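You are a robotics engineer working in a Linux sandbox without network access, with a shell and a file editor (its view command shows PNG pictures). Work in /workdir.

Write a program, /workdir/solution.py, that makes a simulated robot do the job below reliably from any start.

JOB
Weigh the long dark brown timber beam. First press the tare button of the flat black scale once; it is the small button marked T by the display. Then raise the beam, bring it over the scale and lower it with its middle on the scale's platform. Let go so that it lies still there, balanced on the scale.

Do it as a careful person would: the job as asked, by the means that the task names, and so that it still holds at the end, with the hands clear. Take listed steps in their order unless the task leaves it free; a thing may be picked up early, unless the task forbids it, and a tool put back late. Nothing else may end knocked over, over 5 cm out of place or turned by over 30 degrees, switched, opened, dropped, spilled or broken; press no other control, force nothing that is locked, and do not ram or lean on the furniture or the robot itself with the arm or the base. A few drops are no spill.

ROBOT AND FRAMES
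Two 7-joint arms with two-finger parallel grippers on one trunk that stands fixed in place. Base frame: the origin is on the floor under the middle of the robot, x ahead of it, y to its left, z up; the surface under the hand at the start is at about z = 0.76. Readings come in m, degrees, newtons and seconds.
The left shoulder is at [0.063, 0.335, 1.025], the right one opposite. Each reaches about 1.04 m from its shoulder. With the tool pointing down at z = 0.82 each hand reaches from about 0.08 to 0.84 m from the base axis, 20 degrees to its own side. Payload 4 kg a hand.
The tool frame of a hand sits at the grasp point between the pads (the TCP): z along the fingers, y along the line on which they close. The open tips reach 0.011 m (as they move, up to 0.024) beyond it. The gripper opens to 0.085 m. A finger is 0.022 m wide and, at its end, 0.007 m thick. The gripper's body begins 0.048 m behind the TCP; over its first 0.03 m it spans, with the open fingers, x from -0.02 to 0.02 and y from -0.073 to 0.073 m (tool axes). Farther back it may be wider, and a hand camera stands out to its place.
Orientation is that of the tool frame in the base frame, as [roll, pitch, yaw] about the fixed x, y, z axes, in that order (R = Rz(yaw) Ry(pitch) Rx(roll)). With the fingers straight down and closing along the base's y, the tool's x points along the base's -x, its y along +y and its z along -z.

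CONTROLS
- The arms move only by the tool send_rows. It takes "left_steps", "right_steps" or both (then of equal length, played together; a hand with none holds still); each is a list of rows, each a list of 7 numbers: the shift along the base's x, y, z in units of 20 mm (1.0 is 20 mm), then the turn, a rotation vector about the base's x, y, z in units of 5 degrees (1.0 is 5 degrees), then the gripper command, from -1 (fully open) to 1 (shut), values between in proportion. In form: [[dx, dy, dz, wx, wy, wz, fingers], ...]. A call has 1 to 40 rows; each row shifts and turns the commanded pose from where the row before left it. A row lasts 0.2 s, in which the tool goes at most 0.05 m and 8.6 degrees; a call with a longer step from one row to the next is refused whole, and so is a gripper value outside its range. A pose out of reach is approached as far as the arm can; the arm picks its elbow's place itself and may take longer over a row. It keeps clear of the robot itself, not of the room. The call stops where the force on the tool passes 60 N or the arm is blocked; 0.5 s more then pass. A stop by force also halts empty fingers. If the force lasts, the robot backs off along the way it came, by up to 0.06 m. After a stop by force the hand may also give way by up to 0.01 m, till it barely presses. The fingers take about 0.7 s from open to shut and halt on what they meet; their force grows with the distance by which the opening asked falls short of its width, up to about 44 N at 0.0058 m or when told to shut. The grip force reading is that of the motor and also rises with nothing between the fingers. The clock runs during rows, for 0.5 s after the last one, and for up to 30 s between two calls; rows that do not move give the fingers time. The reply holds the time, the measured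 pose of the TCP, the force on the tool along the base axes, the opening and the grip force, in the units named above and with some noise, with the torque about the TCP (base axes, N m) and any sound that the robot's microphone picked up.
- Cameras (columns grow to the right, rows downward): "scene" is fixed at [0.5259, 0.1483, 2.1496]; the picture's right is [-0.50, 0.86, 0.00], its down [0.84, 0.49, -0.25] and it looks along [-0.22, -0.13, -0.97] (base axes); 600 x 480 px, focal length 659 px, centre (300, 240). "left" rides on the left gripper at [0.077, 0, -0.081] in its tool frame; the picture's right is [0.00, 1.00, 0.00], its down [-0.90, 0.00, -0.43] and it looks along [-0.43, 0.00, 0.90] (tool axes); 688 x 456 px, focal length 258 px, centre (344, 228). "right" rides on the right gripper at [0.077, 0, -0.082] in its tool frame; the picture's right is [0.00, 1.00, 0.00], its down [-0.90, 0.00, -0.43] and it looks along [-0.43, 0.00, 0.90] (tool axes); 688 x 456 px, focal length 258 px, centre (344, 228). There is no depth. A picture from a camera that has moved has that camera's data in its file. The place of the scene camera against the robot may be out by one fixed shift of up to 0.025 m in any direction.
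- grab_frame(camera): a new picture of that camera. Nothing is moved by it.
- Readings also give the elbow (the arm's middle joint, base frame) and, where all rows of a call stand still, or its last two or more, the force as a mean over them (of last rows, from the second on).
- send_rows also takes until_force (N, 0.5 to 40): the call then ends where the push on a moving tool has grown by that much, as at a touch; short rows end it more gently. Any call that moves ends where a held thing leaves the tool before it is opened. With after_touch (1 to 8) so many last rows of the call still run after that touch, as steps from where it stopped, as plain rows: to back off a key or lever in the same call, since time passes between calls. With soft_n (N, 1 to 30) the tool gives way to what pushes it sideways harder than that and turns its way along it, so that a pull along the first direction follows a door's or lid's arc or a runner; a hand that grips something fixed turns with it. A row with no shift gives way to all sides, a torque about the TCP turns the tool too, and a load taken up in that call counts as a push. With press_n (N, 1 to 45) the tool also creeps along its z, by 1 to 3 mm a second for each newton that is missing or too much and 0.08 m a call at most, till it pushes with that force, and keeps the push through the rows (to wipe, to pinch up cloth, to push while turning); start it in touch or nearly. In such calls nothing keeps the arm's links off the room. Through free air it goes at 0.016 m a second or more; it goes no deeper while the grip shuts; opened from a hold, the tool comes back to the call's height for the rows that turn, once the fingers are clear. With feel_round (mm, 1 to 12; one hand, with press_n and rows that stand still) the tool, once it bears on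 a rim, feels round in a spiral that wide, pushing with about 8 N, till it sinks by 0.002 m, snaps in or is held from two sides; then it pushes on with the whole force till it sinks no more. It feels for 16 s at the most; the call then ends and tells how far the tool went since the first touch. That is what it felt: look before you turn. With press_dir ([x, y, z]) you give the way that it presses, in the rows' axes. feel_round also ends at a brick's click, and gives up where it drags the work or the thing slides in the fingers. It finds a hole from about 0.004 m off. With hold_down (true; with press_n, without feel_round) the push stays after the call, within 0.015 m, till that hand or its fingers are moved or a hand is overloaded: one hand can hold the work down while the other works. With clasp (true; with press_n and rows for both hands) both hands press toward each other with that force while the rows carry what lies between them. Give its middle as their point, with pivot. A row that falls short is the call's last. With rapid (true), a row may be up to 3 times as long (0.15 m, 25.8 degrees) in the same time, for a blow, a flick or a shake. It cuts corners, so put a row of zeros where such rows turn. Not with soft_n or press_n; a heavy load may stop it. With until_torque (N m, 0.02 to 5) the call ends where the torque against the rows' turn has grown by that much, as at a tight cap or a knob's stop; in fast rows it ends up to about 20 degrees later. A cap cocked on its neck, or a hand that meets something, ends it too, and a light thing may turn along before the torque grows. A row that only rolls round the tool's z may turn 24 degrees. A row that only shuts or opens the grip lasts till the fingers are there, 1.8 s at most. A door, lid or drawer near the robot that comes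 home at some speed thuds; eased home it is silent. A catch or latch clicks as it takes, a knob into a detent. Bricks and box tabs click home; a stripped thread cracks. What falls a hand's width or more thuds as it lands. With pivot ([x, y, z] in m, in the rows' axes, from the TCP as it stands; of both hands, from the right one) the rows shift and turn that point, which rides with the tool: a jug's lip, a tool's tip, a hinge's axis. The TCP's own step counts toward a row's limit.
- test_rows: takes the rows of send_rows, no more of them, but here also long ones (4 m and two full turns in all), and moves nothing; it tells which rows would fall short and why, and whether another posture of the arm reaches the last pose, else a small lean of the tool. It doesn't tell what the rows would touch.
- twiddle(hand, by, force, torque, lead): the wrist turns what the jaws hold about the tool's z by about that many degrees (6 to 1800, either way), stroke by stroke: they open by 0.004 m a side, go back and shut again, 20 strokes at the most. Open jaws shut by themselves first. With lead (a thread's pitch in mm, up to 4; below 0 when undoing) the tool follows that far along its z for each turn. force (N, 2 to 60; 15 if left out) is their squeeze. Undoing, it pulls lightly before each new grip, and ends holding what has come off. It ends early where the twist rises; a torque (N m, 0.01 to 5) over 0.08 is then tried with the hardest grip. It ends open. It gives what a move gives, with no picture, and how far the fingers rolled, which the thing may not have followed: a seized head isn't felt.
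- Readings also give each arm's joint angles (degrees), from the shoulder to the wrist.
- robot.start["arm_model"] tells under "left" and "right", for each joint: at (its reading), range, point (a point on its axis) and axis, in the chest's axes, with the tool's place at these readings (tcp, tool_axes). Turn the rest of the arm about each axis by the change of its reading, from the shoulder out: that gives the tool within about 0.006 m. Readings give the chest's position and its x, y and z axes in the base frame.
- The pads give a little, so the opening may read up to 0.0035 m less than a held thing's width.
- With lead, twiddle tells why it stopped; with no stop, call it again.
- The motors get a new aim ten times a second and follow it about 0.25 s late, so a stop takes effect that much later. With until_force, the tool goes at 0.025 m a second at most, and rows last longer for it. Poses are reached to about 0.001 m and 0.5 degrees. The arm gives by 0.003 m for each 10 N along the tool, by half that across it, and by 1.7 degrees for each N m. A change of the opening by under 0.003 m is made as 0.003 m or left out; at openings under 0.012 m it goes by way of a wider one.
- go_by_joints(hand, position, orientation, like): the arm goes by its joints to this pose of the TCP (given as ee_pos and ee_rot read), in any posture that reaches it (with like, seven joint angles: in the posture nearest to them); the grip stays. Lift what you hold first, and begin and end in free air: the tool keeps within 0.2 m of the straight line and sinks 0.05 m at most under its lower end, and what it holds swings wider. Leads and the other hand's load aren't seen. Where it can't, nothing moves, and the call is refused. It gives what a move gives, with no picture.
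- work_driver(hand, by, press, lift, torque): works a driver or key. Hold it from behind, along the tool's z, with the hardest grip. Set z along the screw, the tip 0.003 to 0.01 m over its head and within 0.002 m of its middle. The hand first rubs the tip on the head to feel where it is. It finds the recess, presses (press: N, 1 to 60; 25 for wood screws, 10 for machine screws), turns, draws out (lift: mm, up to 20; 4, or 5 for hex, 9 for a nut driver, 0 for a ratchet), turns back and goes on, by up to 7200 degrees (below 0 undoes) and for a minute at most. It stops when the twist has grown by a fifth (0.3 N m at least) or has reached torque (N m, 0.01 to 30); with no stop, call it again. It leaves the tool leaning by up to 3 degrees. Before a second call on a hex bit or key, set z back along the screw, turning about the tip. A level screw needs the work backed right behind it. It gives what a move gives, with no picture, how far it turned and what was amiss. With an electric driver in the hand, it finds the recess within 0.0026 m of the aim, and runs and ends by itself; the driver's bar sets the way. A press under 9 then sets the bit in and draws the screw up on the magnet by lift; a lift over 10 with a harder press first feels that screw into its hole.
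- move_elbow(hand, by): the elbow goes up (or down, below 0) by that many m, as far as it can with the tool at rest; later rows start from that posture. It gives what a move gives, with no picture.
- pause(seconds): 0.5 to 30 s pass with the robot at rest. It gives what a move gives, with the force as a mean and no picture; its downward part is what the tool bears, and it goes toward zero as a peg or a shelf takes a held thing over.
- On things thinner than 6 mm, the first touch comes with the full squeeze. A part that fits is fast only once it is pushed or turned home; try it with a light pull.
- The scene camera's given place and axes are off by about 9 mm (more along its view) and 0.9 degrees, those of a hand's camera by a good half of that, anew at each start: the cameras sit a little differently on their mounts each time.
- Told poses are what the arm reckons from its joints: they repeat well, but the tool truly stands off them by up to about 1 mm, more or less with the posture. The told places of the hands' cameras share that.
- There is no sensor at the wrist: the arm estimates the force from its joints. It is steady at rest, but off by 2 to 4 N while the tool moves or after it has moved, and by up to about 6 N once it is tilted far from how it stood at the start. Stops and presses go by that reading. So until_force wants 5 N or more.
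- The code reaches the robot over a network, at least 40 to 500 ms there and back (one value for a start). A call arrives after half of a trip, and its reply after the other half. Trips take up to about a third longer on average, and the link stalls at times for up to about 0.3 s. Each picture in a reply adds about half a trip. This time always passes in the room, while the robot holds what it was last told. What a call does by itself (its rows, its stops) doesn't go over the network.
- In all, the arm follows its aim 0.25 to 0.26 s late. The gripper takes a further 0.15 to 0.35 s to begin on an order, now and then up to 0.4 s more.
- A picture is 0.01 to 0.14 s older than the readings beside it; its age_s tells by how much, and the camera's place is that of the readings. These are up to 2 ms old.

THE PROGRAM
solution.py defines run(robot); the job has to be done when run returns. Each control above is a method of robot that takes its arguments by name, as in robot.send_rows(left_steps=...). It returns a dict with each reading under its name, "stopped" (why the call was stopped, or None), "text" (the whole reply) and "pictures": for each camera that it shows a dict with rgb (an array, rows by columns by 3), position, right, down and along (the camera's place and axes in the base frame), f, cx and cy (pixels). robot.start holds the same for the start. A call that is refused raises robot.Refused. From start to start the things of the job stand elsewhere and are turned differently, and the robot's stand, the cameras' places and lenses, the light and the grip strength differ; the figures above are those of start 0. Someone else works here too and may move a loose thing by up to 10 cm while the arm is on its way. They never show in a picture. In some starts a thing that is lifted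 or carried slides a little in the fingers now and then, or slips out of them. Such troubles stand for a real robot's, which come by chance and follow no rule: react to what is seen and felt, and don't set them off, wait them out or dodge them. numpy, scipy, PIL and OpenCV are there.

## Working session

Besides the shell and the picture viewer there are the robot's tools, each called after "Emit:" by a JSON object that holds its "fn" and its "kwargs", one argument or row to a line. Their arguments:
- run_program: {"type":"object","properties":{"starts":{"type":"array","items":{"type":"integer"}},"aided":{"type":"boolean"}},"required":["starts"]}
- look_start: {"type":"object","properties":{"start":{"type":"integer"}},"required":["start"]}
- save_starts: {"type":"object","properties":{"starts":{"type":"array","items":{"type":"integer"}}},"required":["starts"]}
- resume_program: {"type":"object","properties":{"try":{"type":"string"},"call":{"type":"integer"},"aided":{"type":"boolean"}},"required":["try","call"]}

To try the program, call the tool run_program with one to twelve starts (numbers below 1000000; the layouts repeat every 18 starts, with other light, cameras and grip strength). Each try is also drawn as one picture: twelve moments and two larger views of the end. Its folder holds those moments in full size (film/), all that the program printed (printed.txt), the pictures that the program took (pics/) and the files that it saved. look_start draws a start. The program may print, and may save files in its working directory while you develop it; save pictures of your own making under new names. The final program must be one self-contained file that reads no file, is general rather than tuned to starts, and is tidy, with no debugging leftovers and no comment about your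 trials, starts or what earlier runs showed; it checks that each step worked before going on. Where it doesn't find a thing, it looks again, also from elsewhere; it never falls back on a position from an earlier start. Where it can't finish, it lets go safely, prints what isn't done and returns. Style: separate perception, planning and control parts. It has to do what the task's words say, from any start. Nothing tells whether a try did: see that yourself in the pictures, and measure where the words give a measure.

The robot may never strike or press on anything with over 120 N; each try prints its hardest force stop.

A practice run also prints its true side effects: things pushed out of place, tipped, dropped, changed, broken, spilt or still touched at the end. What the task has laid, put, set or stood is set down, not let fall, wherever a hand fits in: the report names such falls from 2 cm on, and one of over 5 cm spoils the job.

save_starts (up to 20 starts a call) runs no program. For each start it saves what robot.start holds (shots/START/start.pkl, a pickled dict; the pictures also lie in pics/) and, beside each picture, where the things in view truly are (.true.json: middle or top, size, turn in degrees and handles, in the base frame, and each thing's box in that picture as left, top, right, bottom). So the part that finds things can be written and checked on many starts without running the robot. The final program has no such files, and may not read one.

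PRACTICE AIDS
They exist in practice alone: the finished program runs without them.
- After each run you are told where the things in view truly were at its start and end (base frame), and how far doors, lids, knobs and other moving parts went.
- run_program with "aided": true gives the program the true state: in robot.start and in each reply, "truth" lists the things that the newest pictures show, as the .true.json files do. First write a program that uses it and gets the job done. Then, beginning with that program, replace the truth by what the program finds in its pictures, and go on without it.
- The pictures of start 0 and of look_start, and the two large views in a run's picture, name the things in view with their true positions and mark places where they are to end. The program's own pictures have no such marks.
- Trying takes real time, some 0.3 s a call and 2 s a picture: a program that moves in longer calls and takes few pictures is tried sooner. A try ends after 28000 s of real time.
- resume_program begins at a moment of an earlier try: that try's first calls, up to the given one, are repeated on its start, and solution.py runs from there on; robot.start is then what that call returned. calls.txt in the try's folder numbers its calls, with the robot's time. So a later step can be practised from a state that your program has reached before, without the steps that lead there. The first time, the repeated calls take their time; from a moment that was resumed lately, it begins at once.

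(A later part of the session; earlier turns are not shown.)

```bash
cd /workdir && cat src/a_head.py src/b_perc.py
```

```text
"""Weigh the timber beam: tare the scale, then lay the beam across its platform.

The right hand presses the tare button and afterwards watches; the left hand carries the beam.
The file has four parts: perception, planning, control, and the job that joins them.
Lengths are in metres, angles in degrees and forces in newtons, in the base frame unless noted.
"""
from dataclasses import dataclass, replace

import cv2
import numpy as np
from scipy.ndimage import map_coordinates
from scipy.spatial.transform import Rotation

CARRIER, PRESSER = HANDS = ("left", "right")

BENCH_Z = 0.76
UP = np.array([0.0, 0.0, 1.0])

BEAM_SIZE = np.array([0.507, 0.062, 0.040])

# The scale's own frame sits in its middle, with x pointing away from the display.
SCALE_SIZE = np.array([0.220, 0.170, 0.018])
SCALE_CORNER_RADIUS = 0.02
PLATFORM_ON_SCALE = np.array([0.018, 0.0, 0.009])
BUTTON_ON_SCALE = np.array([-0.086, -0.055, 0.012])
BUTTON_RADIUS = 0.0095

FULL_OPENING = 0.085
OPEN_TIP_REACH = 0.011
SHUT_TIP_REACH = 0.024
PAD_SIZE = np.array([0.022, 0.0075, 0.0375])
TCP_TO_WRIST = 0.31


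def turn(axis, degrees):
    return Rotation.from_euler(axis, degrees, degrees=True).as_matrix()


def wrap(degrees, period=360.0):
    return (degrees + period / 2) % period - period / 2


@dataclass(frozen=True)
class Pose:
    """Place and orientation of a tool or a thing."""
    position: np.ndarray
    rotation: np.ndarray

    @classmethod
    def lying(cls, x, y, z, yaw=0.0, pitch=0.0):
        return cls(np.array([x, y, z], float), turn("z", yaw) @ turn("y", pitch))

    @property
    def yaw(self):
        return np.degrees(np.arctan2(self.rotation[1, 0], self.rotation[0, 0]))

    @property
    def pitch(self):
        return -np.degrees(np.arcsin(np.clip(self.rotation[2, 0], -1, 1)))

    def to_base(self, points):
        return np.asarray(points) @ self.rotation.T + self.position

    def to_local(self, points):
        return (np.asarray(points) - self.position) @ self.rotation

    def compose(self, local):
        return Pose(self.to_base(local.position), self.rotation @ local.rotation)

    def inverse(self):
        return Pose(self.to_local(np.zeros(3)), self.rotation.T)

    def shifted(self, shift):
        return Pose(self.position + shift, self.rotation)

    def at_height(self, z):
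        return self.shifted((z - self.position[2]) * UP)

    def turned(self, degrees):
        return Pose(self.position, turn("z", degrees) @ self.rotation)

    def facing(self, yaw):
        """The same lying thing, with its x axis towards whichever of its ends is nearer to this yaw."""
        if abs(wrap(self.yaw - yaw)) <= 90:
            return self
        return Pose(self.position, self.rotation @ turn("z", 180))


def level_distance(a, b):
    return float(np.linalg.norm((np.asarray(a) - b)[:2]))


# ----------------------------------------------------------------------------------------------
# Perception
# ----------------------------------------------------------------------------------------------

SEARCH_AREA = ((0.22, 0.85), (-0.75, 0.85))
SEARCH_CELL = 0.005
EDGE_ROUNDING = 0.0014


def box_corners(xs, ys, zs):
    return np.array([[x, y, z] for x in xs for y in ys for z in zs])


def rounded_rectangle(length, width, radius, facets):
    """Counter-clockwise outline, centred on the origin."""
    points = []
    for quarter, signs in enumerate([(1, 1), (-1, 1), (-1, -1), (1, -1)]):
        centre = np.multiply(signs, (length / 2 - radius, width / 2 - radius))
        for angle in np.radians(90 * quarter + np.linspace(0, 90, facets + 1)):
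            points.append(centre + radius * np.array([np.cos(angle), np.sin(angle)]))
    return np.array(points)


@dataclass(frozen=True)
class Edges:
    """Points on the edges of a convex solid, with the edge's direction and its two faces' normals."""
    points: np.ndarray
    tangents: np.ndarray
    faces_a: np.ndarray
    faces_b: np.ndarray

    @classmethod
    def of_prism(cls, outline, height, spacing):
        ring = np.c_[outline, np.zeros(len(outline))]
        sides = np.roll(ring, -1, axis=0) - ring
        normals = np.cross(sides, UP) / np.linalg.norm(sides, axis=1, keepdims=True)
        rows = []
        for i, corner in enumerate(ring):
            for start, span, other in ((corner + UP * height / 2, sides[i], UP),
                                       (corner - UP * height / 2, sides[i], -UP),
                                       (corner - UP * height / 2, UP * height, normals[i - 1])):
                length = np.linalg.norm(span)
                count = max(1, round(length / spacing))
                rows += [(start + span * (k + 0.5) / count, span / length, normals[i], other)
                         for k in range(count)]
        return cls(*np.transpose(rows, (1, 0, 2)))

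    def _arrays(self):
        return self.points, self.tangents, self.faces_a, self.faces_b

    def placed(self, pose):
        return Edges(pose.to_base(self.points), *(a @ pose.rotation.T for a in self._arrays()[1:]))

    def subset(self, keep):
        return Edges(*(a[keep] for a in self._arrays()))

    def joined(self, other):
        return Edges(*(np.vstack(pair) for pair in zip(self._arrays(), other._arrays())))


def open_pad_edges():
    """The inner sides and tips of both open finger pads, in the tool frame."""
    width, thickness, length = PAD_SIZE
    pad = Edges.of_prism(rounded_rectangle(width, length, 0.005, 3), thickness, 0.001)
    both = []
    for side in (1, -1):
        middle = np.array([0.0, side * (FULL_OPENING + thickness) / 2, OPEN_TIP_REACH - length / 2])
        edges = pad.placed(Pose(middle, turn("x", 90)))
        inner = side * edges.points[:, 1] < FULL_OPENING / 2 + thickness - 0.001
        both.append(edges.subset(inner & (edges.points[:, 2] > -0.018)))
    return both[0].joined(both[1])


BEAM_CORE, SCALE_CORE = BEAM_SIZE - EDGE_ROUNDING, SCALE_SIZE - EDGE_ROUNDING
BEAM_EDGES = Edges.of_prism(BEAM_CORE[:2] / 2 * np.array([(1, 1), (-1, 1), (-1, -1), (1, -1)]), BEAM_CORE[2], 0.004)
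SCALE_EDGES = Edges.of_prism(rounded_rectangle(*SCALE_CORE[:2], SCALE_CORNER_RADIUS, 4), SCALE_CORE[2], 0.004)
PAD_EDGES = open_pad_edges()


def finger_hulls(tool, opening):
    """Corner sets that enclose the fingers and the palm of a hand."""
    tip = np.interp(opening, [0.0, 0.06, FULL_OPENING], [SHUT_TIP_REACH, 0.019, OPEN_TIP_REACH]) + 0.002
    inner = opening / 2 - 0.002
    hulls = [box_corners((-0.04, 0.022), (-0.05, 0.05), (-0.08, -0.046))]
    for side in (1, -1):
        pad = box_corners((-0.013, 0.013), (side * inner, side * (inner + 0.018)), (tip, tip - 0.04))
        links = box_corners((-0.021, 0.021), (side * (inner - 0.004), side * (inner + 0.034)), (tip - 0.04,))
        root = box_corners((-0.021, 0.021), (side * 0.005, side * 0.076), (-0.075,))
        hulls += [pad, np.vstack([links, root])]
    return [tool.to_base(hull) for hull in hulls]


def wrist_hulls(tool):
    """Corner sets that enclose the camera and the wrist of a hand."""
    return [tool.to_base(box_corners((0.0, 0.105), (-0.022, 0.022), (-0.125, -0.065))),
            tool.to_base(box_corners((-0.05, 0.075), (-0.05, 0.05), (-TCP_TO_WRIST - 0.05, -0.08)))]


def beam_hull(beam, margin=0.006):
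    half = BEAM_SIZE / 2 + margin
    return beam.to_base(box_corners(*zip(-half, half)))


class View:
    """A picture with its camera, what is hidden in it, and how much each pixel looks like the bench."""

    def __init__(self, picture, camera, hulls=(), bench_colour=None):
        self.camera = camera
        self.focal = picture["f"]
        self.centre = np.array([picture["cx"], picture["cy"]]) - 0.5
        self.rgb = cv2.GaussianBlur(np.asarray(picture["rgb"], np.float32), (0, 0), 0.8)
        self.clear = np.ones(self.rgb.shape[:2], np.uint8)
        for hull in hulls:
            self.hide(hull)
        self.bench_colour = self._commonest_colour() if bench_colour is None else bench_colour
        balanced = self.rgb / self.bench_colour
        red, green = balanced[..., 0], balanced[..., 1]
        self.light = balanced.mean(axis=2)
        self.bench = self.light - 2.5 * np.ptp(balanced, axis=2)
        self.redness = (red - green) / (red + green + 0.1)

    def _commonest_colour(self):
        """The bench covers most of the strip in front of the robot."""
        x, y = np.meshgrid(np.arange(0.35, 0.62, 0.005), np.arange(-0.45, 0.55, 0.005))
        pixels = self.project(np.stack([x, y, np.full_like(x, BENCH_Z)], axis=-1).reshape(-1, 3))
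        columns, rows = np.round(pixels[self.sees(pixels)]).astype(int).T
        colours = self.rgb[rows, columns]
        brightness = colours.sum(axis=1)
        return np.median(colours[brightness >= np.percentile(brightness, 40)], axis=0)

    def project(self, points):
        """Pixels of the points; those behind the lens land far outside the picture."""
        local = self.camera.to_local(points)
        return self.centre + self.focal * local[..., :2] / np.maximum(local[..., 2:], 0.005)

    def hide(self, hull):
        ahead = hull[self.camera.to_local(hull)[:, 2] > 0.005]
        if len(ahead) >= 3:
            cv2.fillConvexPoly(self.clear, cv2.convexHull(np.round(self.project(ahead)).astype(np.int32)), 0)

    def sees(self, pixels):
        return self.sample(self.clear, pixels, order=0) > 0

    @staticmethod
    def sample(layer, pixels, order=1):
        return map_coordinates(layer, [pixels[..., 1], pixels[..., 0]], order=order, cval=0)

    def flatten(self, layer, pose, xs, ys):
        """The layer as seen on a grid in the pose's xy plane, and which cells of it are in sight."""
        x, y = np.meshgrid(xs, ys, indexing="ij")
        pixels = self.project(pose.to_base(np.stack([x, y, np.zeros_like(x)], axis=-1)))
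        return self.sample(layer, pixels), self.sees(pixels)


@dataclass(frozen=True)
class Fit:
    """A pose fitted to a picture, with the share of the visible outline that agrees with it."""
    pose: Pose
    support: float
    count: int
    spread: np.ndarray

    def doubt(self, axis):
        """Standard deviation of the place along one of the thing's own axes."""
        direction = self.pose.rotation[:, axis]
        return float(np.sqrt(direction @ self.spread @ direction))


def visible_outline(view, edges, pose):
    """The edge points that bound the solid in the picture, their pixels and outward directions."""
    placed = edges.placed(pose)
    to_camera = view.camera.position - placed.points
    bounding = (placed.faces_a * to_camera).sum(axis=1) * (placed.faces_b * to_camera).sum(axis=1) < 0
    pixels = view.project(placed.points)
    along = view.project(placed.points + 1e-4 * placed.tangents) - pixels
    along /= np.linalg.norm(along, axis=1, keepdims=True) + 1e-12
    outward = along[:, ::-1] * (1, -1)
    bulge = view.project(placed.points + 1e-4 * (placed.faces_a + placed.faces_b)) - pixels
    outward *= np.sign((outward * bulge).sum(axis=1, keepdims=True))
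    keep = bounding & view.sees(pixels - 3 * outward) & view.sees(pixels + 3 * outward)
    return edges.points[keep], pixels[keep], outward[keep]


def steps_to_background(view, layer, pixels, outward, reach):
    """How far along each outward direction the dark thing gives way to a bright ground; NaN if nowhere."""
    offsets = np.arange(-reach - 3, reach + 4)
    line = pixels[:, None] + offsets[None, :, None] * outward[:, None]
    across = (outward[:, ::-1] * (1, -1))[:, None]
    profile = np.mean([view.sample(layer, line + k * across) for k in (-1, 0, 1)], axis=0)
    seen = view.sees(line)
    slope = profile[:, 2:] - profile[:, :-2]
    inside, outside = profile[:, :-6], profile[:, 6:]
    plausible = seen[:, :-6] & seen[:, 6:] & (outside - inside > 0.22) & (inside < 0.7 * outside)
    score = slope[:, 2:-2] * plausible * (1 - 0.5 * (offsets[3:-3] / reach) ** 2)
    index, best = np.arange(len(pixels)), score.argmax(axis=1)
    before, peak, after = (slope[index, best + k] for k in (1, 2, 3))
    fraction = np.clip(0.5 * (before - after) / np.minimum(before - 2 * peak + after, -1e-6), -1, 1)
    return np.where(score[index, best] > 0.06, best - reach + fraction, np.nan)


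def fit_outline(view, layer, edges, guess, freedom, reaches=(16, 12, 8, 5, 4, 3)):
    """Move a solid till its outline lies on the picture's edges.

    freedom tells how far x, y, z, yaw and pitch may plausibly lie from the guess.
    """
    start = np.r_[guess.position, guess.yaw, guess.pitch]
    freedom = np.asarray(freedom, float)
    change = np.zeros(5)

    def pose_at(amounts):
        return Pose.lying(*(start + amounts * freedom))

    for reach in reaches:
        points, pixels, outward = visible_outline(view, edges, pose_at(change))
        if len(points) < 12:
            return None
        steps = steps_to_background(view, layer, pixels, outward, reach)
        found = np.isfinite(steps)
        if found.sum() < 12:
            return None
        slopes = np.stack([((view.project(pose_at(change + 1e-3 * unit).to_base(points)) - pixels)
                            * outward).sum(axis=1) / 1e-3 for unit in np.eye(5)], axis=1)[found]
        update = np.zeros(5)
        for tolerance in np.geomspace(reach, max(1.0, reach / 4), 6):
            misses = steps[found] - slopes @ update
            weights = 0.1 / (1 + (misses / tolerance) ** 2) ** 2
            information = slopes.T @ (slopes * weights[:, None]) + np.eye(5)
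            update = np.linalg.solve(information, slopes.T @ (weights * steps[found]) - change)
        change += update
    agreeing = int((np.abs(steps[found] - slopes @ update) < 1.5).sum())
    spread = np.linalg.inv(information)[:3, :3] * np.outer(freedom[:3], freedom[:3])
    return Fit(pose_at(change), agreeing / len(points), agreeing, spread)


def camera_pose(picture):
    return Pose(np.array(picture["position"], float),
                np.column_stack([picture["right"], picture["down"], picture["along"]]))


def mount_error(picture, mount, bench_colour):
    """How far a hand's camera sits from its told mount (tool axes), judged by the open pads; or None."""
    view = View(picture, mount, bench_colour=bench_colour)
    guesses = [Pose.lying(*shift) for shift in box_corners(*[(-0.007, 0.007)] * 3)]
    fits = [fit_outline(view, view.light, PAD_EDGES, guess, (0.02, 0.02, 0.02, 1.0, 1.0)) for guess in guesses]
    best = max((fit for fit in fits if fit), key=lambda fit: fit.support, default=None)
    return -best.pose.position if best and best.support > 0.6 else None


def rectangle_candidates(view, likeness, size, z, count=3):
    """Poses at height z where a thing's top is filled with likeness and has bare bench around it."""
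    xs, ys = (np.arange(*span, SEARCH_CELL) for span in SEARCH_AREA)
    plane = Pose.lying(0, 0, z + size[2] / 2)
    alike, seen = view.flatten(likeness.astype(np.float32), plane, xs, ys)
    bare = view.flatten((view.bench > 0.5).astype(np.float32), plane, xs, ys)[0]
    evidence = (alike - bare) * seen
    span = np.arange(-size[0] / 2 - 0.04, size[0] / 2 + 0.04 + SEARCH_CELL, SEARCH_CELL)
    x, y = np.meshgrid(span - span.mean(), span - span.mean(), indexing="ij")
    found = []
    for yaw in range(0, 180, 3):
        cos, sin = np.cos(np.radians(yaw)), np.sin(np.radians(yaw))
        beyond = np.maximum(abs(x * cos + y * sin) - size[0] / 2, abs(y * cos - x * sin) - size[1] / 2)
        body, rim = beyond < 0, (beyond > 0) & (beyond < 0.03)
        kernel = (body / body.sum() - 0.6 * rim / rim.sum()).astype(np.float32)
        score = cv2.filter2D(evidence, -1, kernel, borderType=cv2.BORDER_CONSTANT)
        i, j = np.unravel_index(score.argmax(), score.shape)
        found.append((score[i, j], Pose.lying(xs[i], ys[j], z, yaw)))
    kept = []
    for score, pose in sorted(found, key=lambda item: -item[0]):
        if score > 0.4 and all(level_distance(pose.position, other.position) > 0.03
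                               or abs(wrap(pose.yaw - other.yaw, 180)) > 10 for other in kept):
            kept.append(pose)
    return kept[:count]


def stretches_of_top(view, layer, pose, size, count):
    """Values of a layer on each visible one of so many stretches along the top of a thing."""
    top = pose.compose(Pose.lying(0, 0, size[2] / 2))
    values, seen = view.flatten(layer, top, np.linspace(-0.47, 0.47, 8 * count) * size[0],
                                np.linspace(-0.42, 0.42, 14) * size[1])
    return [part[shown] for part, shown in zip(np.split(values, count), np.split(seen, count))
            if shown.mean() > 0.3]


def track_beam(view, guess, whole=True):
    """The beam near a guess, or None. Unless whole, its place along its length may stay as guessed."""
    layer = view.bench - 3 * np.clip(view.redness, 0, 0.15)
    fit = fit_outline(view, layer, BEAM_EDGES, guess, (0.02, 0.02, 0.01, 5.0, 2.0))
    if fit is None or fit.support < 0.5 or fit.count < 25 or fit.doubt(1) > 0.004:
        return None
    if whole and fit.doubt(0) > 0.008:
        return None
    stretches = stretches_of_top(view, view.redness, fit.pose, BEAM_SIZE, 8)
    return fit if stretches and all(np.percentile(part, 75) > 0.03 for part in stretches) else None


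def track_scale(view, guess):
    """The scale near a guess, or None."""
    fit = fit_outline(view, view.bench, SCALE_EDGES, guess, (0.02, 0.02, 0.003, 5.0, 0.1))
    if fit is None or fit.support < 0.5 or fit.count < 40 or max(fit.doubt(0), fit.doubt(1)) > 0.005:
        return None
    stretches = stretches_of_top(view, view.bench, fit.pose, SCALE_SIZE, 3)
    return fit if stretches and all(np.median(part) < 0.5 for part in stretches) else None


def best_fit(fits):
    return max((fit for fit in fits if fit), key=lambda fit: fit.count * fit.support, default=None)


def find_beam(view, z=BENCH_Z + BEAM_SIZE[2] / 2):
    """The beam anywhere in the picture, with its middle at about height z; or None."""
    brown = np.clip((view.redness - 0.015) / 0.05, 0, 1) * (view.redness < 0.3) * (view.light < 0.85)
    return best_fit(track_beam(view, guess) for guess in rectangle_candidates(view, brown, BEAM_SIZE, z))


def find_scale(view):
    """The scale anywhere in the picture, or None. Which of its ends bears the display is left open."""
    black = (view.bench < 0.4) * np.clip(1.6 - 1.5 * view.light, 0.3, 1) * (view.redness < 0.04)
    guesses = rectangle_candidates(view, black, SCALE_SIZE, BENCH_Z + SCALE_SIZE[2] / 2)
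    return best_fit(track_scale(view, guess) for guess in guesses)


def find_button(view, scale):
    """Where the white T on its round button lies, if it shows by this end of the scale; else None."""
    cell = 0.0005
    span = np.arange(-0.024, 0.024 + cell / 2, cell)
    expected = scale.compose(Pose.lying(*BUTTON_ON_SCALE))
    patch, seen = view.flatten(view.light, expected, span, span)
    core = span[abs(span) < 0.8 * BUTTON_RADIUS]
    x, y = np.meshgrid(core, core, indexing="ij")
    disc = np.hypot(x, y) < 0.8 * BUTTON_RADIUS
    letter = ((abs(y) < 0.0011) & (abs(x) < 0.0048)) | ((abs(y) < 0.0042) & (abs(x - 0.0039) < 0.0009))
    pixel = np.linalg.norm(expected.position - view.camera.position) / view.focal
    template = cv2.GaussianBlur(letter.astype(np.float32), (0, 0), 1.1 * pixel / cell)
    match = cv2.matchTemplate(patch, template, cv2.TM_CCOEFF_NORMED, mask=disc.astype(np.float32))
    stroke = (letter / letter.sum() - (disc & ~letter) / (disc & ~letter).sum()).astype(np.float32)
    contrast = cv2.matchTemplate(patch, stroke, cv2.TM_CCORR)
    match = np.where(contrast > 0.18, np.nan_to_num(match), 0)
    i, j = np.unravel_index(match.argmax(), match.shape)
    if match[i, j] < 0.75 or seen[i:i + len(core), j:j + len(core)].mean() < 0.8:
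        return None
    return expected.to_base([span[i] - core[0], span[j] - core[0], 0.0])


class Eyes:
    """Takes pictures with the hand cameras and calibrates each against its own fingers."""

    def __init__(self, robot, arms):
        self.robot, self.arms = robot, arms
        self.mounts = {hand: arms.pose(hand).inverse().compose(camera_pose(robot.start["pictures"][hand]))
                       for hand in HANDS}
        self.mount_errors = {hand: [] for hand in HANDS}
        self.bench_colours = {}

    def look(self, hand):
        picture = self.robot.grab_frame(camera=hand)["pictures"][hand]
        camera = camera_pose(picture)
        tool = camera.compose(self.mounts[hand].inverse())
        other = next(name for name in HANDS if name != hand)
        hulls = (finger_hulls(tool, self.arms.opening(hand)) + wrist_hulls(self.arms.pose(other))
                 + finger_hulls(self.arms.pose(other), self.arms.opening(other)))
        if hand not in self.bench_colours:
            self.bench_colours[hand] = View(picture, camera, hulls).bench_colour
        errors = self.mount_errors[hand]
        if len(errors) < 3 and self.arms.opening(hand) > FULL_OPENING - 0.001:
            error = mount_error(picture, self.mounts[hand], self.bench_colours[hand])
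            if error is not None:
                errors.append(error)
        if errors:
            camera = camera.shifted(tool.rotation @ np.median(errors, axis=0))
        return View(picture, camera, hulls, self.bench_colours[hand])
```

```bash
cd /workdir && cat src/c_plan.py src/d_ctrl.py src/e_job.py; cat dev/build.sh; ls dev runs
```

```text
# ----------------------------------------------------------------------------------------------
# Planning
# ----------------------------------------------------------------------------------------------

FINGERS_DOWN = np.diag([-1.0, 1.0, -1.0])
CARRIER_SHOULDER = np.array([0.063, 0.335, 1.025])
EASY_WRIST_REACH = 0.66

BEAM_HEADING = 90.0         # the beam's x axis is taken towards its left end
GRIP_ABOVE_MIDDLE = 0.008   # keeps the finger tips off whatever the beam lies on
CARRY_CLEARANCE = 0.022     # between the beam and the platform: low, so that a slip is harmless
RUN_IN = 0.36               # this far from the platform's middle the beam's end is still short of the scale
LONGEST_LEG = 0.19
PLACE_TOLERANCE = 0.02

# Places from which the hands search the bench: (x, y, height above the bench).
LOOKOUTS = {
    CARRIER: [(0.45, 0.27, 0.36), (0.40, 0.08, 0.36), (0.52, 0.42, 0.33), (0.34, 0.30, 0.38)],
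    PRESSER: [(0.42, -0.25, 0.32), (0.46, -0.40, 0.34), (0.50, -0.12, 0.32), (0.36, -0.22, 0.36)],
}
# Places from which the button is looked for, from where it should be.
BUTTON_LOOKOUTS = [(0.0, 0.0, 0.12), (0.06, 0.03, 0.15), (0.02, -0.05, 0.18)]


def pointing_down(position):
    return Pose(np.asarray(position, float), FINGERS_DOWN)


def lookout(hand, number):
    return pointing_down(LOOKOUTS[hand][number] + BENCH_Z * UP)


def watch_pose(scale):
    """From beside the scale the free hand sees the platform and the beam coming in."""
    return Pose(scale.to_base(PLATFORM_ON_SCALE) + (-0.01, -0.24, 0.31), turn("x", 22) @ FINGERS_DOWN)


def weighing_pose(scale):
    """The beam across the scale with its middle on the platform's, clear of display and button."""
    middle = scale.to_base(PLATFORM_ON_SCALE) + UP * BEAM_SIZE[2] / 2
    return Pose.lying(*middle, scale.yaw + 90).facing(BEAM_HEADING)


def settled(beam, scale):
    """A seen beam brought to the height of what bears it: the bench, the scale, or one end on each."""
    along = np.linspace(-0.5, 0.5, 101) * BEAM_SIZE[0]
    axis = scale.to_local(beam.to_base(np.outer(along, (1, 0, 0))))
    over_scale = along[np.all(abs(axis[:, :2]) < SCALE_SIZE[:2] / 2, axis=1)]
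    bench = scale.position[2] - SCALE_SIZE[2] / 2
    rise = pitch = 0.0
    if over_scale.size:
        bearing = over_scale[abs(over_scale).argmin()]
        slope = SCALE_SIZE[2] / (BEAM_SIZE[0] / 2 + abs(bearing))
        rise, pitch = slope * BEAM_SIZE[0] / 2, -np.sign(bearing) * np.degrees(slope)
    return Pose.lying(*beam.position[:2], bench + rise + BEAM_SIZE[2] / 2, beam.yaw, pitch).facing(BEAM_HEADING)


def astride(beam, height, lean, along=0.0):
    """The tool over the beam, closing across it, with the wrist leaning towards the beam's left end."""
    return beam.compose(Pose(np.array([along, 0.0, height]), turn("y", lean) @ FINGERS_DOWN))


def lean_to_reach(goal):
    """The least lean of the hand at which the arm brings the beam to its goal with ease."""
    leans = range(12, 37, 2)
    for lean in leans:
        wrist = astride(goal, GRIP_ABOVE_MIDDLE + CARRY_CLEARANCE, lean).to_base((0, 0, -TCP_TO_WRIST))
        if np.linalg.norm(wrist - CARRIER_SHOULDER) < EASY_WRIST_REACH:
            return lean
    return leans[-1]


def next_waypoint(beam, goal):
    """Where the carried beam goes next, or None once it hangs level over its goal.

    It is raised, turned parallel to its goal, and then led in lengthwise, past the button.
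    """
    hover = goal.shifted(CARRY_CLEARANCE * UP)
    along, across, above = hover.to_local(beam.position)
    if above < -0.006 or abs(beam.pitch) > 1.5:
        return Pose.lying(*beam.position[:2], hover.position[2], beam.yaw)
    if abs(wrap(beam.yaw - hover.yaw)) > 4:
        return Pose(beam.at_height(hover.position[2]).position, hover.rotation)
    if along > RUN_IN + 0.03 or abs(across) > 0.015:
        return hover.compose(Pose.lying(min(along, RUN_IN), 0, 0))
    if np.hypot(along, across) > 0.005:
        legs = np.ceil(abs(along) / LONGEST_LEG)
        return hover.compose(Pose.lying(along * (1 - 1 / max(legs, 1)), 0, 0))
    return None


def agree(a, b, distance, degrees):
    return level_distance(a.position, b.position) < distance and abs(wrap(a.yaw - b.yaw, 180)) < degrees


def lies_on_platform(beam, scale):
    goal = weighing_pose(scale)
    return (agree(beam, goal, PLACE_TOLERANCE, 15) and abs(beam.pitch) < 3
            and abs(beam.position[2] - goal.position[2]) < 0.015)


# ----------------------------------------------------------------------------------------------
# Control
# ----------------------------------------------------------------------------------------------

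OPEN, SHUT = -1.0, 1.0
SHIFT_UNIT, TURN_UNIT, MOST_ROWS = 0.02, 5.0, 40

# Most metres and degrees in one row.
BRISK, CAREFUL, CREEP = (0.035, 7.0), (0.016, 3.0), (0.003, 1.0)


class Arms:
    """Moves both hands and keeps their newest readings."""

    def __init__(self, robot):
        self.robot = robot
        self.reply = robot.start
        self.fingers = {hand: OPEN for hand in HANDS}

    def pose(self, hand):
        return Pose(np.array(self.reply[f"{hand}_ee_pos"], float),
                    Rotation.from_euler("xyz", self.reply[f"{hand}_ee_rot"], degrees=True).as_matrix())

    def opening(self, hand):
        return self.reply[f"{hand}_finger_gap"]

    def upward_force(self, hand):
        return self.reply[f"{hand}_wrist_force"][2]

    def heard_click(self):
        return any(line.startswith("heard") and "click" in line for line in self.reply["text"].splitlines())

    def lost_load(self):
        return "left the tool" in self.reply["text"]

    def clasps_beam(self, hand):
        return self.fingers[hand] == SHUT and abs(self.opening(hand) - BEAM_SIZE[1]) < 0.006

    def _way_to(self, hand, goal):
        now = self.pose(hand)
        return (goal.position - now.position,
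                Rotation.from_matrix(goal.rotation @ now.rotation.T).as_rotvec(degrees=True))

    def _row(self, hand, shift=np.zeros(3), rotation=np.zeros(3)):
        return np.r_[shift / SHIFT_UNIT, rotation / TURN_UNIT, self.fingers[hand]].tolist()

    def _send(self, rows, **options):
        self.reply = self.robot.send_rows(**{f"{hand}_steps": steps for hand, steps in rows.items()}, **options)
        return self.reply["stopped"] is None

    def is_at(self, hand, goal):
        shift, rotation = self._way_to(hand, goal)
        return np.linalg.norm(shift) < 0.008 and np.linalg.norm(rotation) < 3

    def move(self, goals, pace, **options):
        """Move the hands in straight lines to their goals; tell whether they got there unhindered."""
        ways = {hand: self._way_to(hand, goal) for hand, goal in goals.items()}
        count = int(np.ceil(max(max(np.linalg.norm(shift) / pace[0], np.linalg.norm(rotation) / pace[1], 1)
                                for shift, rotation in ways.values())))
        for done in range(0, count, MOST_ROWS):
            rows = {hand: [self._row(hand, shift / count, rotation / count)] * min(MOST_ROWS, count - done)
                    for hand, (shift, rotation) in ways.items()}
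            if not self._send(rows, **options):
                return False
        return all(self.is_at(hand, goal) for hand, goal in goals.items())

    def travel(self, goals):
        """Move empty hands through free air, in another posture of the arm where this one falls short."""
        if self.move(goals, BRISK):
            return True
        for hand, goal in goals.items():
            if not self.is_at(hand, goal) and not self.move({hand: goal}, BRISK):
                angles = Rotation.from_matrix(goal.rotation).as_euler("xyz", degrees=True)
                try:
                    self.reply = self.robot.go_by_joints(hand=hand, position=goal.position.tolist(),
                                                         orientation=angles.tolist())
                except self.robot.Refused:
                    return False
        return all(self.is_at(hand, goal) for hand, goal in goals.items())

    def rise(self, hand, height):
        self.move({hand: self.pose(hand).shifted(height * UP)}, CAREFUL)

    def set_fingers(self, hand, command):
        self.fingers[hand] = command
        self._send({hand: [self._row(hand)]})

    def wait(self, seconds):
        self.reply = self.robot.pause(seconds=seconds)

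    def step_down(self, hand):
        """Go down by a millimetre and rest, so that the force reads true."""
        self._send({hand: [self._row(hand, -0.001 * UP), self._row(hand), self._row(hand)]})

    def push_button(self, hand, button):
        """Push a button down a single time and stay on it. Returns (clicked, met something firm)."""
        self.move({hand: pointing_down(button + (SHUT_TIP_REACH + 0.005) * UP)}, CREEP, until_force=8)
        if self.heard_click():
            return True, False
        self.wait(0.5)
        free = self.upward_force(hand)
        clicked = False
        for _ in range(16):
            self.step_down(hand)
            clicked = clicked or self.heard_click()
            if self.upward_force(hand) - free > (5.0 if clicked else 9.0):
                return clicked, True
        return clicked, False

    def lower_until_borne(self, hand, lowest):
        """Lower the held beam till something takes its weight; tell whether that came about."""
        self.wait(0.5)
        hanging = self.upward_force(hand)
        for _ in range(3):
            self.move({hand: self.pose(hand).at_height(lowest)}, CREEP, until_force=6)
            for _ in range(6):
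                self.step_down(hand)
                if self.upward_force(hand) - hanging > 5.0:
                    return True
                if not self.clasps_beam(hand):
                    return False
        return False

    def let_go(self, hand):
        """Open and withdraw upwards. Empty fingers rise first, so as not to sweep what lies by them."""
        if self.clasps_beam(hand):
            self.set_fingers(hand, OPEN)
        self.rise(hand, 0.09)
        if self.fingers[hand] != OPEN:
            self.set_fingers(hand, OPEN)


# ----------------------------------------------------------------------------------------------
# The job
# ----------------------------------------------------------------------------------------------

TARE_ATTEMPTS, BEAM_ATTEMPTS, MOST_LEGS = 4, 8, 16


class Setback(Exception):
    """A step didn't work out; it is worth trying again."""


class Unfinished(Exception):
    """The job can't be finished."""


class Weighing:
    def __init__(self, robot):
        self.arms = Arms(robot)
        self.eyes = Eyes(robot, self.arms)
        self.scale = None
        self.tared = False

    def go(self, hand, goal):
        if not self.arms.travel({hand: goal}):
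            raise Setback(f"the {hand} hand didn't get where it was sent")

    # Taring

    def tare(self):
        self.arms.travel({hand: lookout(hand, 0) for hand in HANDS})
        for _ in range(TARE_ATTEMPTS):
            try:
                self.press_button(self.locate_button(self.locate_scale()))
            except Setback as setback:
                print(f"Taring: {setback}.")
                continue
            finally:
                self.arms.let_go(PRESSER) if self.arms.fingers[PRESSER] == SHUT else None
            return
        raise Unfinished("the tare button couldn't be pressed")

    def locate_scale(self):
        for number in range(len(LOOKOUTS[PRESSER])):
            self.arms.travel({PRESSER: lookout(PRESSER, number)})
            fit = find_scale(self.eyes.look(PRESSER)) or find_scale(self.eyes.look(CARRIER))
            if fit:
                return fit.pose
        raise Setback("the scale is nowhere in sight")

    def locate_button(self, body):
        """Look closely for the T at both ends of the scale, the nearer first; that settles its heading."""
        for offset in BUTTON_LOOKOUTS:
            for heading in (0, 180):
                body = body.facing(heading)
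                self.arms.travel({PRESSER: pointing_down(body.to_base(BUTTON_ON_SCALE) + offset)})
                view = self.eyes.look(PRESSER)
                fit = track_scale(view, body)
                if fit is None:
                    raise Setback("the scale isn't where it was seen")
                body = fit.pose
                button = find_button(view, body)
                if button is not None:
                    self.scale = body
                    return button
        raise Setback("no button marked T is in sight")

    def sight_button(self, button):
        """From just above, where the button is now."""
        self.go(PRESSER, pointing_down(button + 0.07 * UP))
        view = self.eyes.look(PRESSER)
        fit = track_scale(view, self.scale)
        button = find_button(view, fit.pose) if fit else None
        if button is None:
            raise Setback("the button isn't where it was seen")
        self.scale = fit.pose
        return button

    def press_button(self, button):
        self.arms.set_fingers(PRESSER, SHUT)
        button = self.sight_button(button)
        self.go(PRESSER, pointing_down(button + 0.05 * UP))
        clicked, firm = self.arms.push_button(PRESSER, button)
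        tips = self.arms.pose(PRESSER).position - SHUT_TIP_REACH * UP
        if not clicked:
            # A firm push on the button's very place counts even unheard: it must not be pressed twice.
            self.arms.rise(PRESSER, 0.03)
            if not firm or level_distance(self.sight_button(button), tips) > BUTTON_RADIUS / 2:
                raise Setback("the finger tips missed the button")
        if firm:
            self.scale = self.scale.at_height(tips[2] - SCALE_SIZE[2] / 2)
        self.tared = True

    # Weighing

    def weigh(self):
        self.arms.travel({PRESSER: watch_pose(self.scale)})
        for _ in range(BEAM_ATTEMPTS):
            try:
                self.set_down(self.carry(self.pick_up(self.locate_beam())))
                self.confirm()
                return
            except Setback as setback:
                print(f"Weighing: {setback}.")
                self.free_carrier()
        raise Unfinished("the beam couldn't be brought to rest on the platform")

    def follow_scale(self, views, beam=None):
        """Bring the scale's place up to date from the first view that shows it; tell whether one did."""
        for view in views if beam else ():
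            view.hide(beam_hull(beam))
        for search in (lambda view: track_scale(view, self.scale), find_scale):
            for view in views:
                fit = search(view)
                if fit:
                    seen = fit.pose.facing(self.scale.yaw)
                    self.scale = Pose.lying(*seen.position[:2], self.scale.position[2], seen.yaw)
                    return True
        return False

    def locate_beam(self):
        for number in range(len(LOOKOUTS[CARRIER])):
            self.arms.travel({CARRIER: lookout(CARRIER, number)})
            views = [self.eyes.look(hand) for hand in HANDS]
            fit = best_fit(find_beam(view) for view in views)
            if fit:
                self.follow_scale(views[::-1], fit.pose)
                return settled(fit.pose, self.scale)
        raise Setback("the beam is nowhere in sight")

    def pick_up(self, beam):
        """Close in on the beam's middle, looking on the way, and grip it. Returns its pose in the tool."""
        self.arms.travel({CARRIER: astride(beam, 0.2, 25, along=-0.03)})
        view = self.eyes.look(CARRIER)
        fit = track_beam(view, beam) or find_beam(view, beam.position[2])
        if fit is None:
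            raise Setback("the beam isn't where it was seen")
        beam = settled(fit.pose, self.scale)

        lean = lean_to_reach(weighing_pose(self.scale))
        self.go(CARRIER, astride(beam, 0.07, lean))
        fit = track_beam(self.eyes.look(CARRIER), beam, whole=False)
        if fit is None or not agree(fit.pose, beam, 0.008, 2.5):
            raise Setback("the beam isn't where it was seen")
        beam = settled(fit.pose, self.scale)

        self.arms.move({CARRIER: astride(beam, 0.05, lean)}, CAREFUL)
        if not self.arms.move({CARRIER: astride(beam, GRIP_ABOVE_MIDDLE, lean)}, CREEP, until_force=10):
            raise Setback("the fingers met something on their way down")
        self.arms.set_fingers(CARRIER, SHUT)
        if not self.arms.clasps_beam(CARRIER):
            raise Setback("the fingers didn't close on the beam")
        return self.arms.pose(CARRIER).inverse().compose(beam)

    def carry(self, hold):
        """Take the beam leg by leg over the platform. Returns its pose in the tool."""
        first_hold = hold
        for _ in range(MOST_LEGS):
            waypoint = next_waypoint(self.arms.pose(CARRIER).compose(hold), weighing_pose(self.scale))
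            if waypoint is None:
                return hold
            arrived = self.arms.move({CARRIER: waypoint.compose(hold.inverse())}, CAREFUL)
            if self.arms.lost_load() or not self.arms.clasps_beam(CARRIER):
                raise Setback("the beam slipped out of the fingers")
            if not arrived:
                raise Setback("the arm didn't get further with the beam")
            hold = self.check_carry(hold)
            slid = first_hold.inverse().compose(hold)
            if slid.position[2] < -0.014 or abs(slid.pitch) > 10:
                raise Setback("the beam has slid too far in the fingers")
        raise Setback("the beam didn't come to hang over the platform")

    def check_carry(self, hold):
        """See how the beam hangs now, and where the scale stands."""
        views = near, far = self.eyes.look(CARRIER), self.eyes.look(PRESSER)
        tool = self.arms.pose(CARRIER)
        fit = track_beam(near, tool.compose(hold), whole=False)
        if fit is None:
            raise Setback("the beam isn't seen between the fingers")
        beam = fit.pose
        # Only the watching camera sees the beam's ends.
        fit = track_beam(far, beam) or find_beam(far, beam.position[2])
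        if fit and fit.doubt(0) < 0.005:
            along, across, _ = beam.to_local(fit.pose.position)
            if abs(across) < 0.02:
                beam = beam.compose(Pose.lying(along, 0, 0))
        if not self.follow_scale(views, beam):
            raise Setback("the scale is out of sight")
        return tool.inverse().compose(beam)

    def set_down(self, hold):
        resting = weighing_pose(self.scale).compose(hold.inverse()).position[2]
        if not self.arms.lower_until_borne(CARRIER, resting - 0.005):
            raise Setback("the platform didn't take the beam's weight")
        self.arms.let_go(CARRIER)

    def confirm(self):
        """With the hand away, see that the beam lies still with its middle on the platform."""
        goal = weighing_pose(self.scale)
        self.arms.travel({CARRIER: astride(goal, 0.26, 25, along=0.05)})
        for hand in HANDS:
            view = self.eyes.look(hand)
            fit = track_beam(view, goal) or find_beam(view, goal.position[2])
            if fit and self.follow_scale([view], fit.pose) and lies_on_platform(fit.pose, self.scale):
                self.arms.wait(1.0)
                later = track_beam(self.eyes.look(hand), fit.pose)
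                if later and agree(later.pose, fit.pose, 0.005, 1.0):
                    return
        raise Setback("the beam isn't seen lying still on the platform's middle")

    def free_carrier(self):
        """Put down what the carrying hand holds, and withdraw it."""
        if self.arms.clasps_beam(CARRIER):
            bench = self.scale.position[2] - SCALE_SIZE[2] / 2
            self.arms.lower_until_borne(CARRIER, bench + BEAM_SIZE[2] / 2 + GRIP_ABOVE_MIDDLE - 0.003)
        if self.arms.pose(CARRIER).position[2] < BENCH_Z + 0.15:
            self.arms.let_go(CARRIER)


def run(robot):
    job = Weighing(robot)
    try:
        job.tare()
        job.weigh()
    except (Unfinished, robot.Refused) as trouble:
        job.free_carrier()
        left_undone = "weighing the beam" if job.tared else "taring the scale and weighing the beam"
        print(f"Not done: {left_undone} ({trouble}).")
    else:
        print("Done: the scale is tared and the beam lies on its platform.")
cd /workdir; cat src/a_head.py src/b_perc.py src/c_plan.py src/d_ctrl.py src/e_job.py > solution.py
for x in "$@"; do cat dev/$x.py >> solution.py; done
python3 -c "import solution"
dev:
build.sh
data.py
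g.png
grid.py
m_left_a.png
m_left_b.png
m_right_a.png
m_right_b.png
m_scene_a.png
m_scene_b.png
mont.py
mounts.py
t_all.py
t_btn.py
t_cal.py
t_fit.py
t_red.py
t_show.py
trace.py
truth.py

runs:
003_start9
004_start0
004_start1
004_start2
004_start3
004_start4
004_start5
005_start10
005_start13
005_start14
005_start16
005_start7
005_start8
```

```bash
cd /workdir && cat dev/trace.py; sh dev/build.sh trace; echo built
```

```text
# ---- development trace
_run = run
def run(robot):
    import time
    f = open("dbg.txt", "w")
    np.set_printoptions(precision=4, suppress=True, linewidth=200)
    def fmt(x):
        if isinstance(x, Fit): return "%s sup %.2f n %d d %.1f" % (fmt(x.pose), x.support, x.count, x.doubt(0) * 1000)
        if isinstance(x, Pose): return "%s y%.1f p%.1f" % (x.position, x.yaw, x.pitch)
        return str(x)
    depth = [0]
    def spy(name):
        fn = globals()[name]
        def w(*a, **k):
            depth[0] += 1; r = fn(*a, **k); depth[0] -= 1
            if depth[0] == 0: print("   ", name, fmt(r), file=f, flush=True)
            return r
        globals()[name] = w
    for n in "find_beam find_scale track_beam track_scale find_button mount_error next_waypoint lean_to_reach settled".split(): spy(n)
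    class R:
        start = robot.start; Refused = robot.Refused
        def __getattr__(s, n):
            def w(**k):
                r = getattr(robot, n)(**k)
                if n == "grab_frame":
                    T = {t["name"]: t for t in r.get("truth") or []}
                    print("look", k["camera"], *[(T[m]["centre"], T[m]["yaw"], T[m]["tilt"]) for m in ("timber batten", "kitchen scale") if m in T], file=f, flush=True)
                else:
                    hs = [h for h in HANDS if h + "_steps" in k or k.get("hand") == h] or ["left", "right"]
                    for h in hs:
                        print(n[:4], r["time_s"], h[0], r[h + "_ee_pos"], "Fz", r[h + "_wrist_force"][2], "gap", r[h + "_finger_gap"], np.round(r[h + "_joint angles"]).astype(int),
                              *[x[:110] for x in r["text"].split("\n") if not x.startswith(("left", "right", "chest", "time"))], file=f, flush=True)
                return r
            return w
    _run(R())
built
```

Emit:
{"fn": "run_program", "kwargs": {
  "starts": [0,5],
  "aided": true
}}

```text
start 0: the program ran to its end; ended at 86 s after 59 calls; force stops 0; side effects: none; picture: runs/006_start0/film.png
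truly, at the start (base frame, m): kitchen scale tare button middle [0.334, -0.325, 0.779], slid to -0.0 (shut 0.0, open 0.002); timber batten middle [0.369, 0.209, 0.78], turned -101.0 degrees; kitchen scale pan top [0.438, -0.27, 0.778], turned -90.0 degrees; tester switch middle [0.602, -0.25, 0.806], turned to -24.0 degrees (shut -24.0, open 24.0); kitchen scale middle [0.42, -0.27, 0.769], turned -90.0 degrees; lead tester middle [0.635, -0.31, 0.779], turned 90.0 degrees; pliers middle [0.649, -0.572, 0.768], turned -178.0 degrees; green wire middle [0.677, 0.152, 0.77], turned to -0.0 degrees (shut -75.0, open 75.0); black wire middle [0.679, 0.152, 0.764], turned to -0.0 degrees (shut -75.0, open 75.0); red wire middle [0.68, 0.151, 0.763], turned to 0.0 degrees (shut -75.0, open 75.0); green wire middle [0.702, 0.141, 0.771], turned to 0.0 degrees (shut -75.0, open 75.0); red reject tray middle [0.82, -0.34, 0.782], turned 94.0 degrees; red wire middle [0.753, 0.169, 0.802], turned to -0.0 degrees (shut -75.0, open 75.0); red wire middle [0.78, 0.173, 0.805], turned to -0.0 degrees (shut -75.0, open 75.0)
truly, at the end (base frame, m): kitchen scale tare button middle [0.334, -0.325, 0.779], slid to -0.0 (shut 0.0, open 0.002); timber batten middle [0.44, -0.269, 0.798], turned -90.0 degrees; kitchen scale pan top [0.438, -0.27, 0.778], turned -90.0 degrees; kitchen scale middle [0.42, -0.27, 0.769], turned -90.0 degrees; tester switch middle [0.602, -0.25, 0.806], turned to -24.0 degrees (shut -24.0, open 24.0); lead tester middle [0.635, -0.31, 0.779], turned 90.0 degrees; pliers middle [0.649, -0.572, 0.768], turned -178.0 degrees
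truly, parts that move: kitchen scale tare button slides from 0 (shut) to 2 (open) mm: -0 at the start, -0 to 2 on the way, -0 at the end; tester switch turns from -24 (shut) to 24 (open) degrees: -24 at the start, -24 to -24 on the way, -24 at the end; green wire turns from -75 (shut) to 75 (open) degrees: -0 at the start, -0 to -0 on the way, -0 at the end; black wire turns from -75 (shut) to 75 (open) degrees: -0 at the start, -0 to -0 on the way, -0 at the end; red wire turns from -75 (shut) to 75 (open) degrees: 0 at the start, 0 to 0 on the way, 0 at the end; green wire turns from -75 (shut) to 75 (open) degrees: 0 at the start, 0 to 0 on the way, 0 at the end; red wire turns from -75 (shut) to 75 (open) degrees: -0 at the start, -0 to -0 on the way, -0 at the end; red wire turns from -75 (shut) to 75 (open) degrees: -0 at the start, -0 to -0 on the way, -0 at the end
Done: the scale is tared and the beam lies on its platform.

start 5: the program ran to its end; ended at 117 s after 86 calls; force stops 0; side effects: none; picture: runs/006_start5/film.png
truly, at the start (base frame, m): kitchen scale tare button middle [0.334, -0.275, 0.779], slid to -0.0 (shut 0.0, open 0.002); timber batten middle [0.364, 0.149, 0.78], turned -75.0 degrees; kitchen scale pan top [0.438, -0.22, 0.778], turned -90.0 degrees; tester switch middle [0.602, -0.2, 0.806], turned to -24.0 degrees (shut -24.0, open 24.0); kitchen scale middle [0.42, -0.22, 0.769], turned -90.0 degrees; green wire middle [0.677, 0.202, 0.77], turned to -0.0 degrees (shut -75.0, open 75.0); black wire middle [0.678, 0.203, 0.764], turned to -0.0 degrees (shut -75.0, open 75.0); lead tester middle [0.635, -0.26, 0.779], turned 90.0 degrees; red wire middle [0.753, 0.219, 0.802], turned to -0.0 degrees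 (shut -75.0, open 75.0); green wire middle [0.752, 0.224, 0.802], turned to 0.0 degrees (shut -75.0, open 75.0); black wire middle [0.754, 0.228, 0.802], turned to 0.0 degrees (shut -75.0, open 75.0); black wire middle [0.786, 0.229, 0.815], turned to 0.0 degrees (shut -75.0, open 75.0); pliable wiring lead middle [0.823, 0.121, 0.798], turned 168.0 degrees; pliers middle [0.649, -0.522, 0.768], turned -178.0 degrees; red wire middle [0.787, 0.237, 0.812], turned to 0.0 degrees (shut -75.0, open 75.0); stiff wiring lead middle [0.812, 0.179, 0.805], turned 89.0 degrees
truly, at the end (base frame, m): kitchen scale tare button middle [0.334, -0.275, 0.779], slid to -0.0 (shut 0.0, open 0.002); timber batten middle [0.438, -0.219, 0.798], turned -90.0 degrees; kitchen scale pan top [0.438, -0.22, 0.778], turned -90.0 degrees; kitchen scale middle [0.42, -0.22, 0.769], turned -90.0 degrees; tester switch middle [0.602, -0.2, 0.806], turned to -24.0 degrees (shut -24.0, open 24.0); lead tester middle [0.635, -0.26, 0.779], turned 90.0 degrees; pliers middle [0.649, -0.522, 0.768], turned -178.0 degrees
truly, parts that move: kitchen scale tare button slides from 0 (shut) to 2 (open) mm: -0 at the start, -0 to 2 on the way, -0 at the end; tester switch turns from -24 (shut) to 24 (open) degrees: -24 at the start, -24 to -24 on the way, -24 at the end; green wire turns from -75 (shut) to 75 (open) degrees: -0 at the start, -0 to -0 on the way, -0 at the end; black wire turns from -75 (shut) to 75 (open) degrees: -0 at the start, -0 to -0 on the way, -0 at the end; red wire turns from -75 (shut) to 75 (open) degrees: -0 at the start, -0 to -0 on the way, -0 at the end; green wire turns from -75 (shut) to 75 (open) degrees: 0 at the start, 0 to 0 on the way, 0 at the end; black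 wire turns from -75 (shut) to 75 (open) degrees: 0 at the start, 0 to 0 on the way, 0 at the end; black wire turns from -75 (shut) to 75 (open) degrees: 0 at the start, 0 to 0 on the way, 0 at the end
Weighing: the beam slipped out of the fingers.
Weighing: the beam slipped out of the fingers.
Done: the scale is tared and the beam lies on its platform.
```

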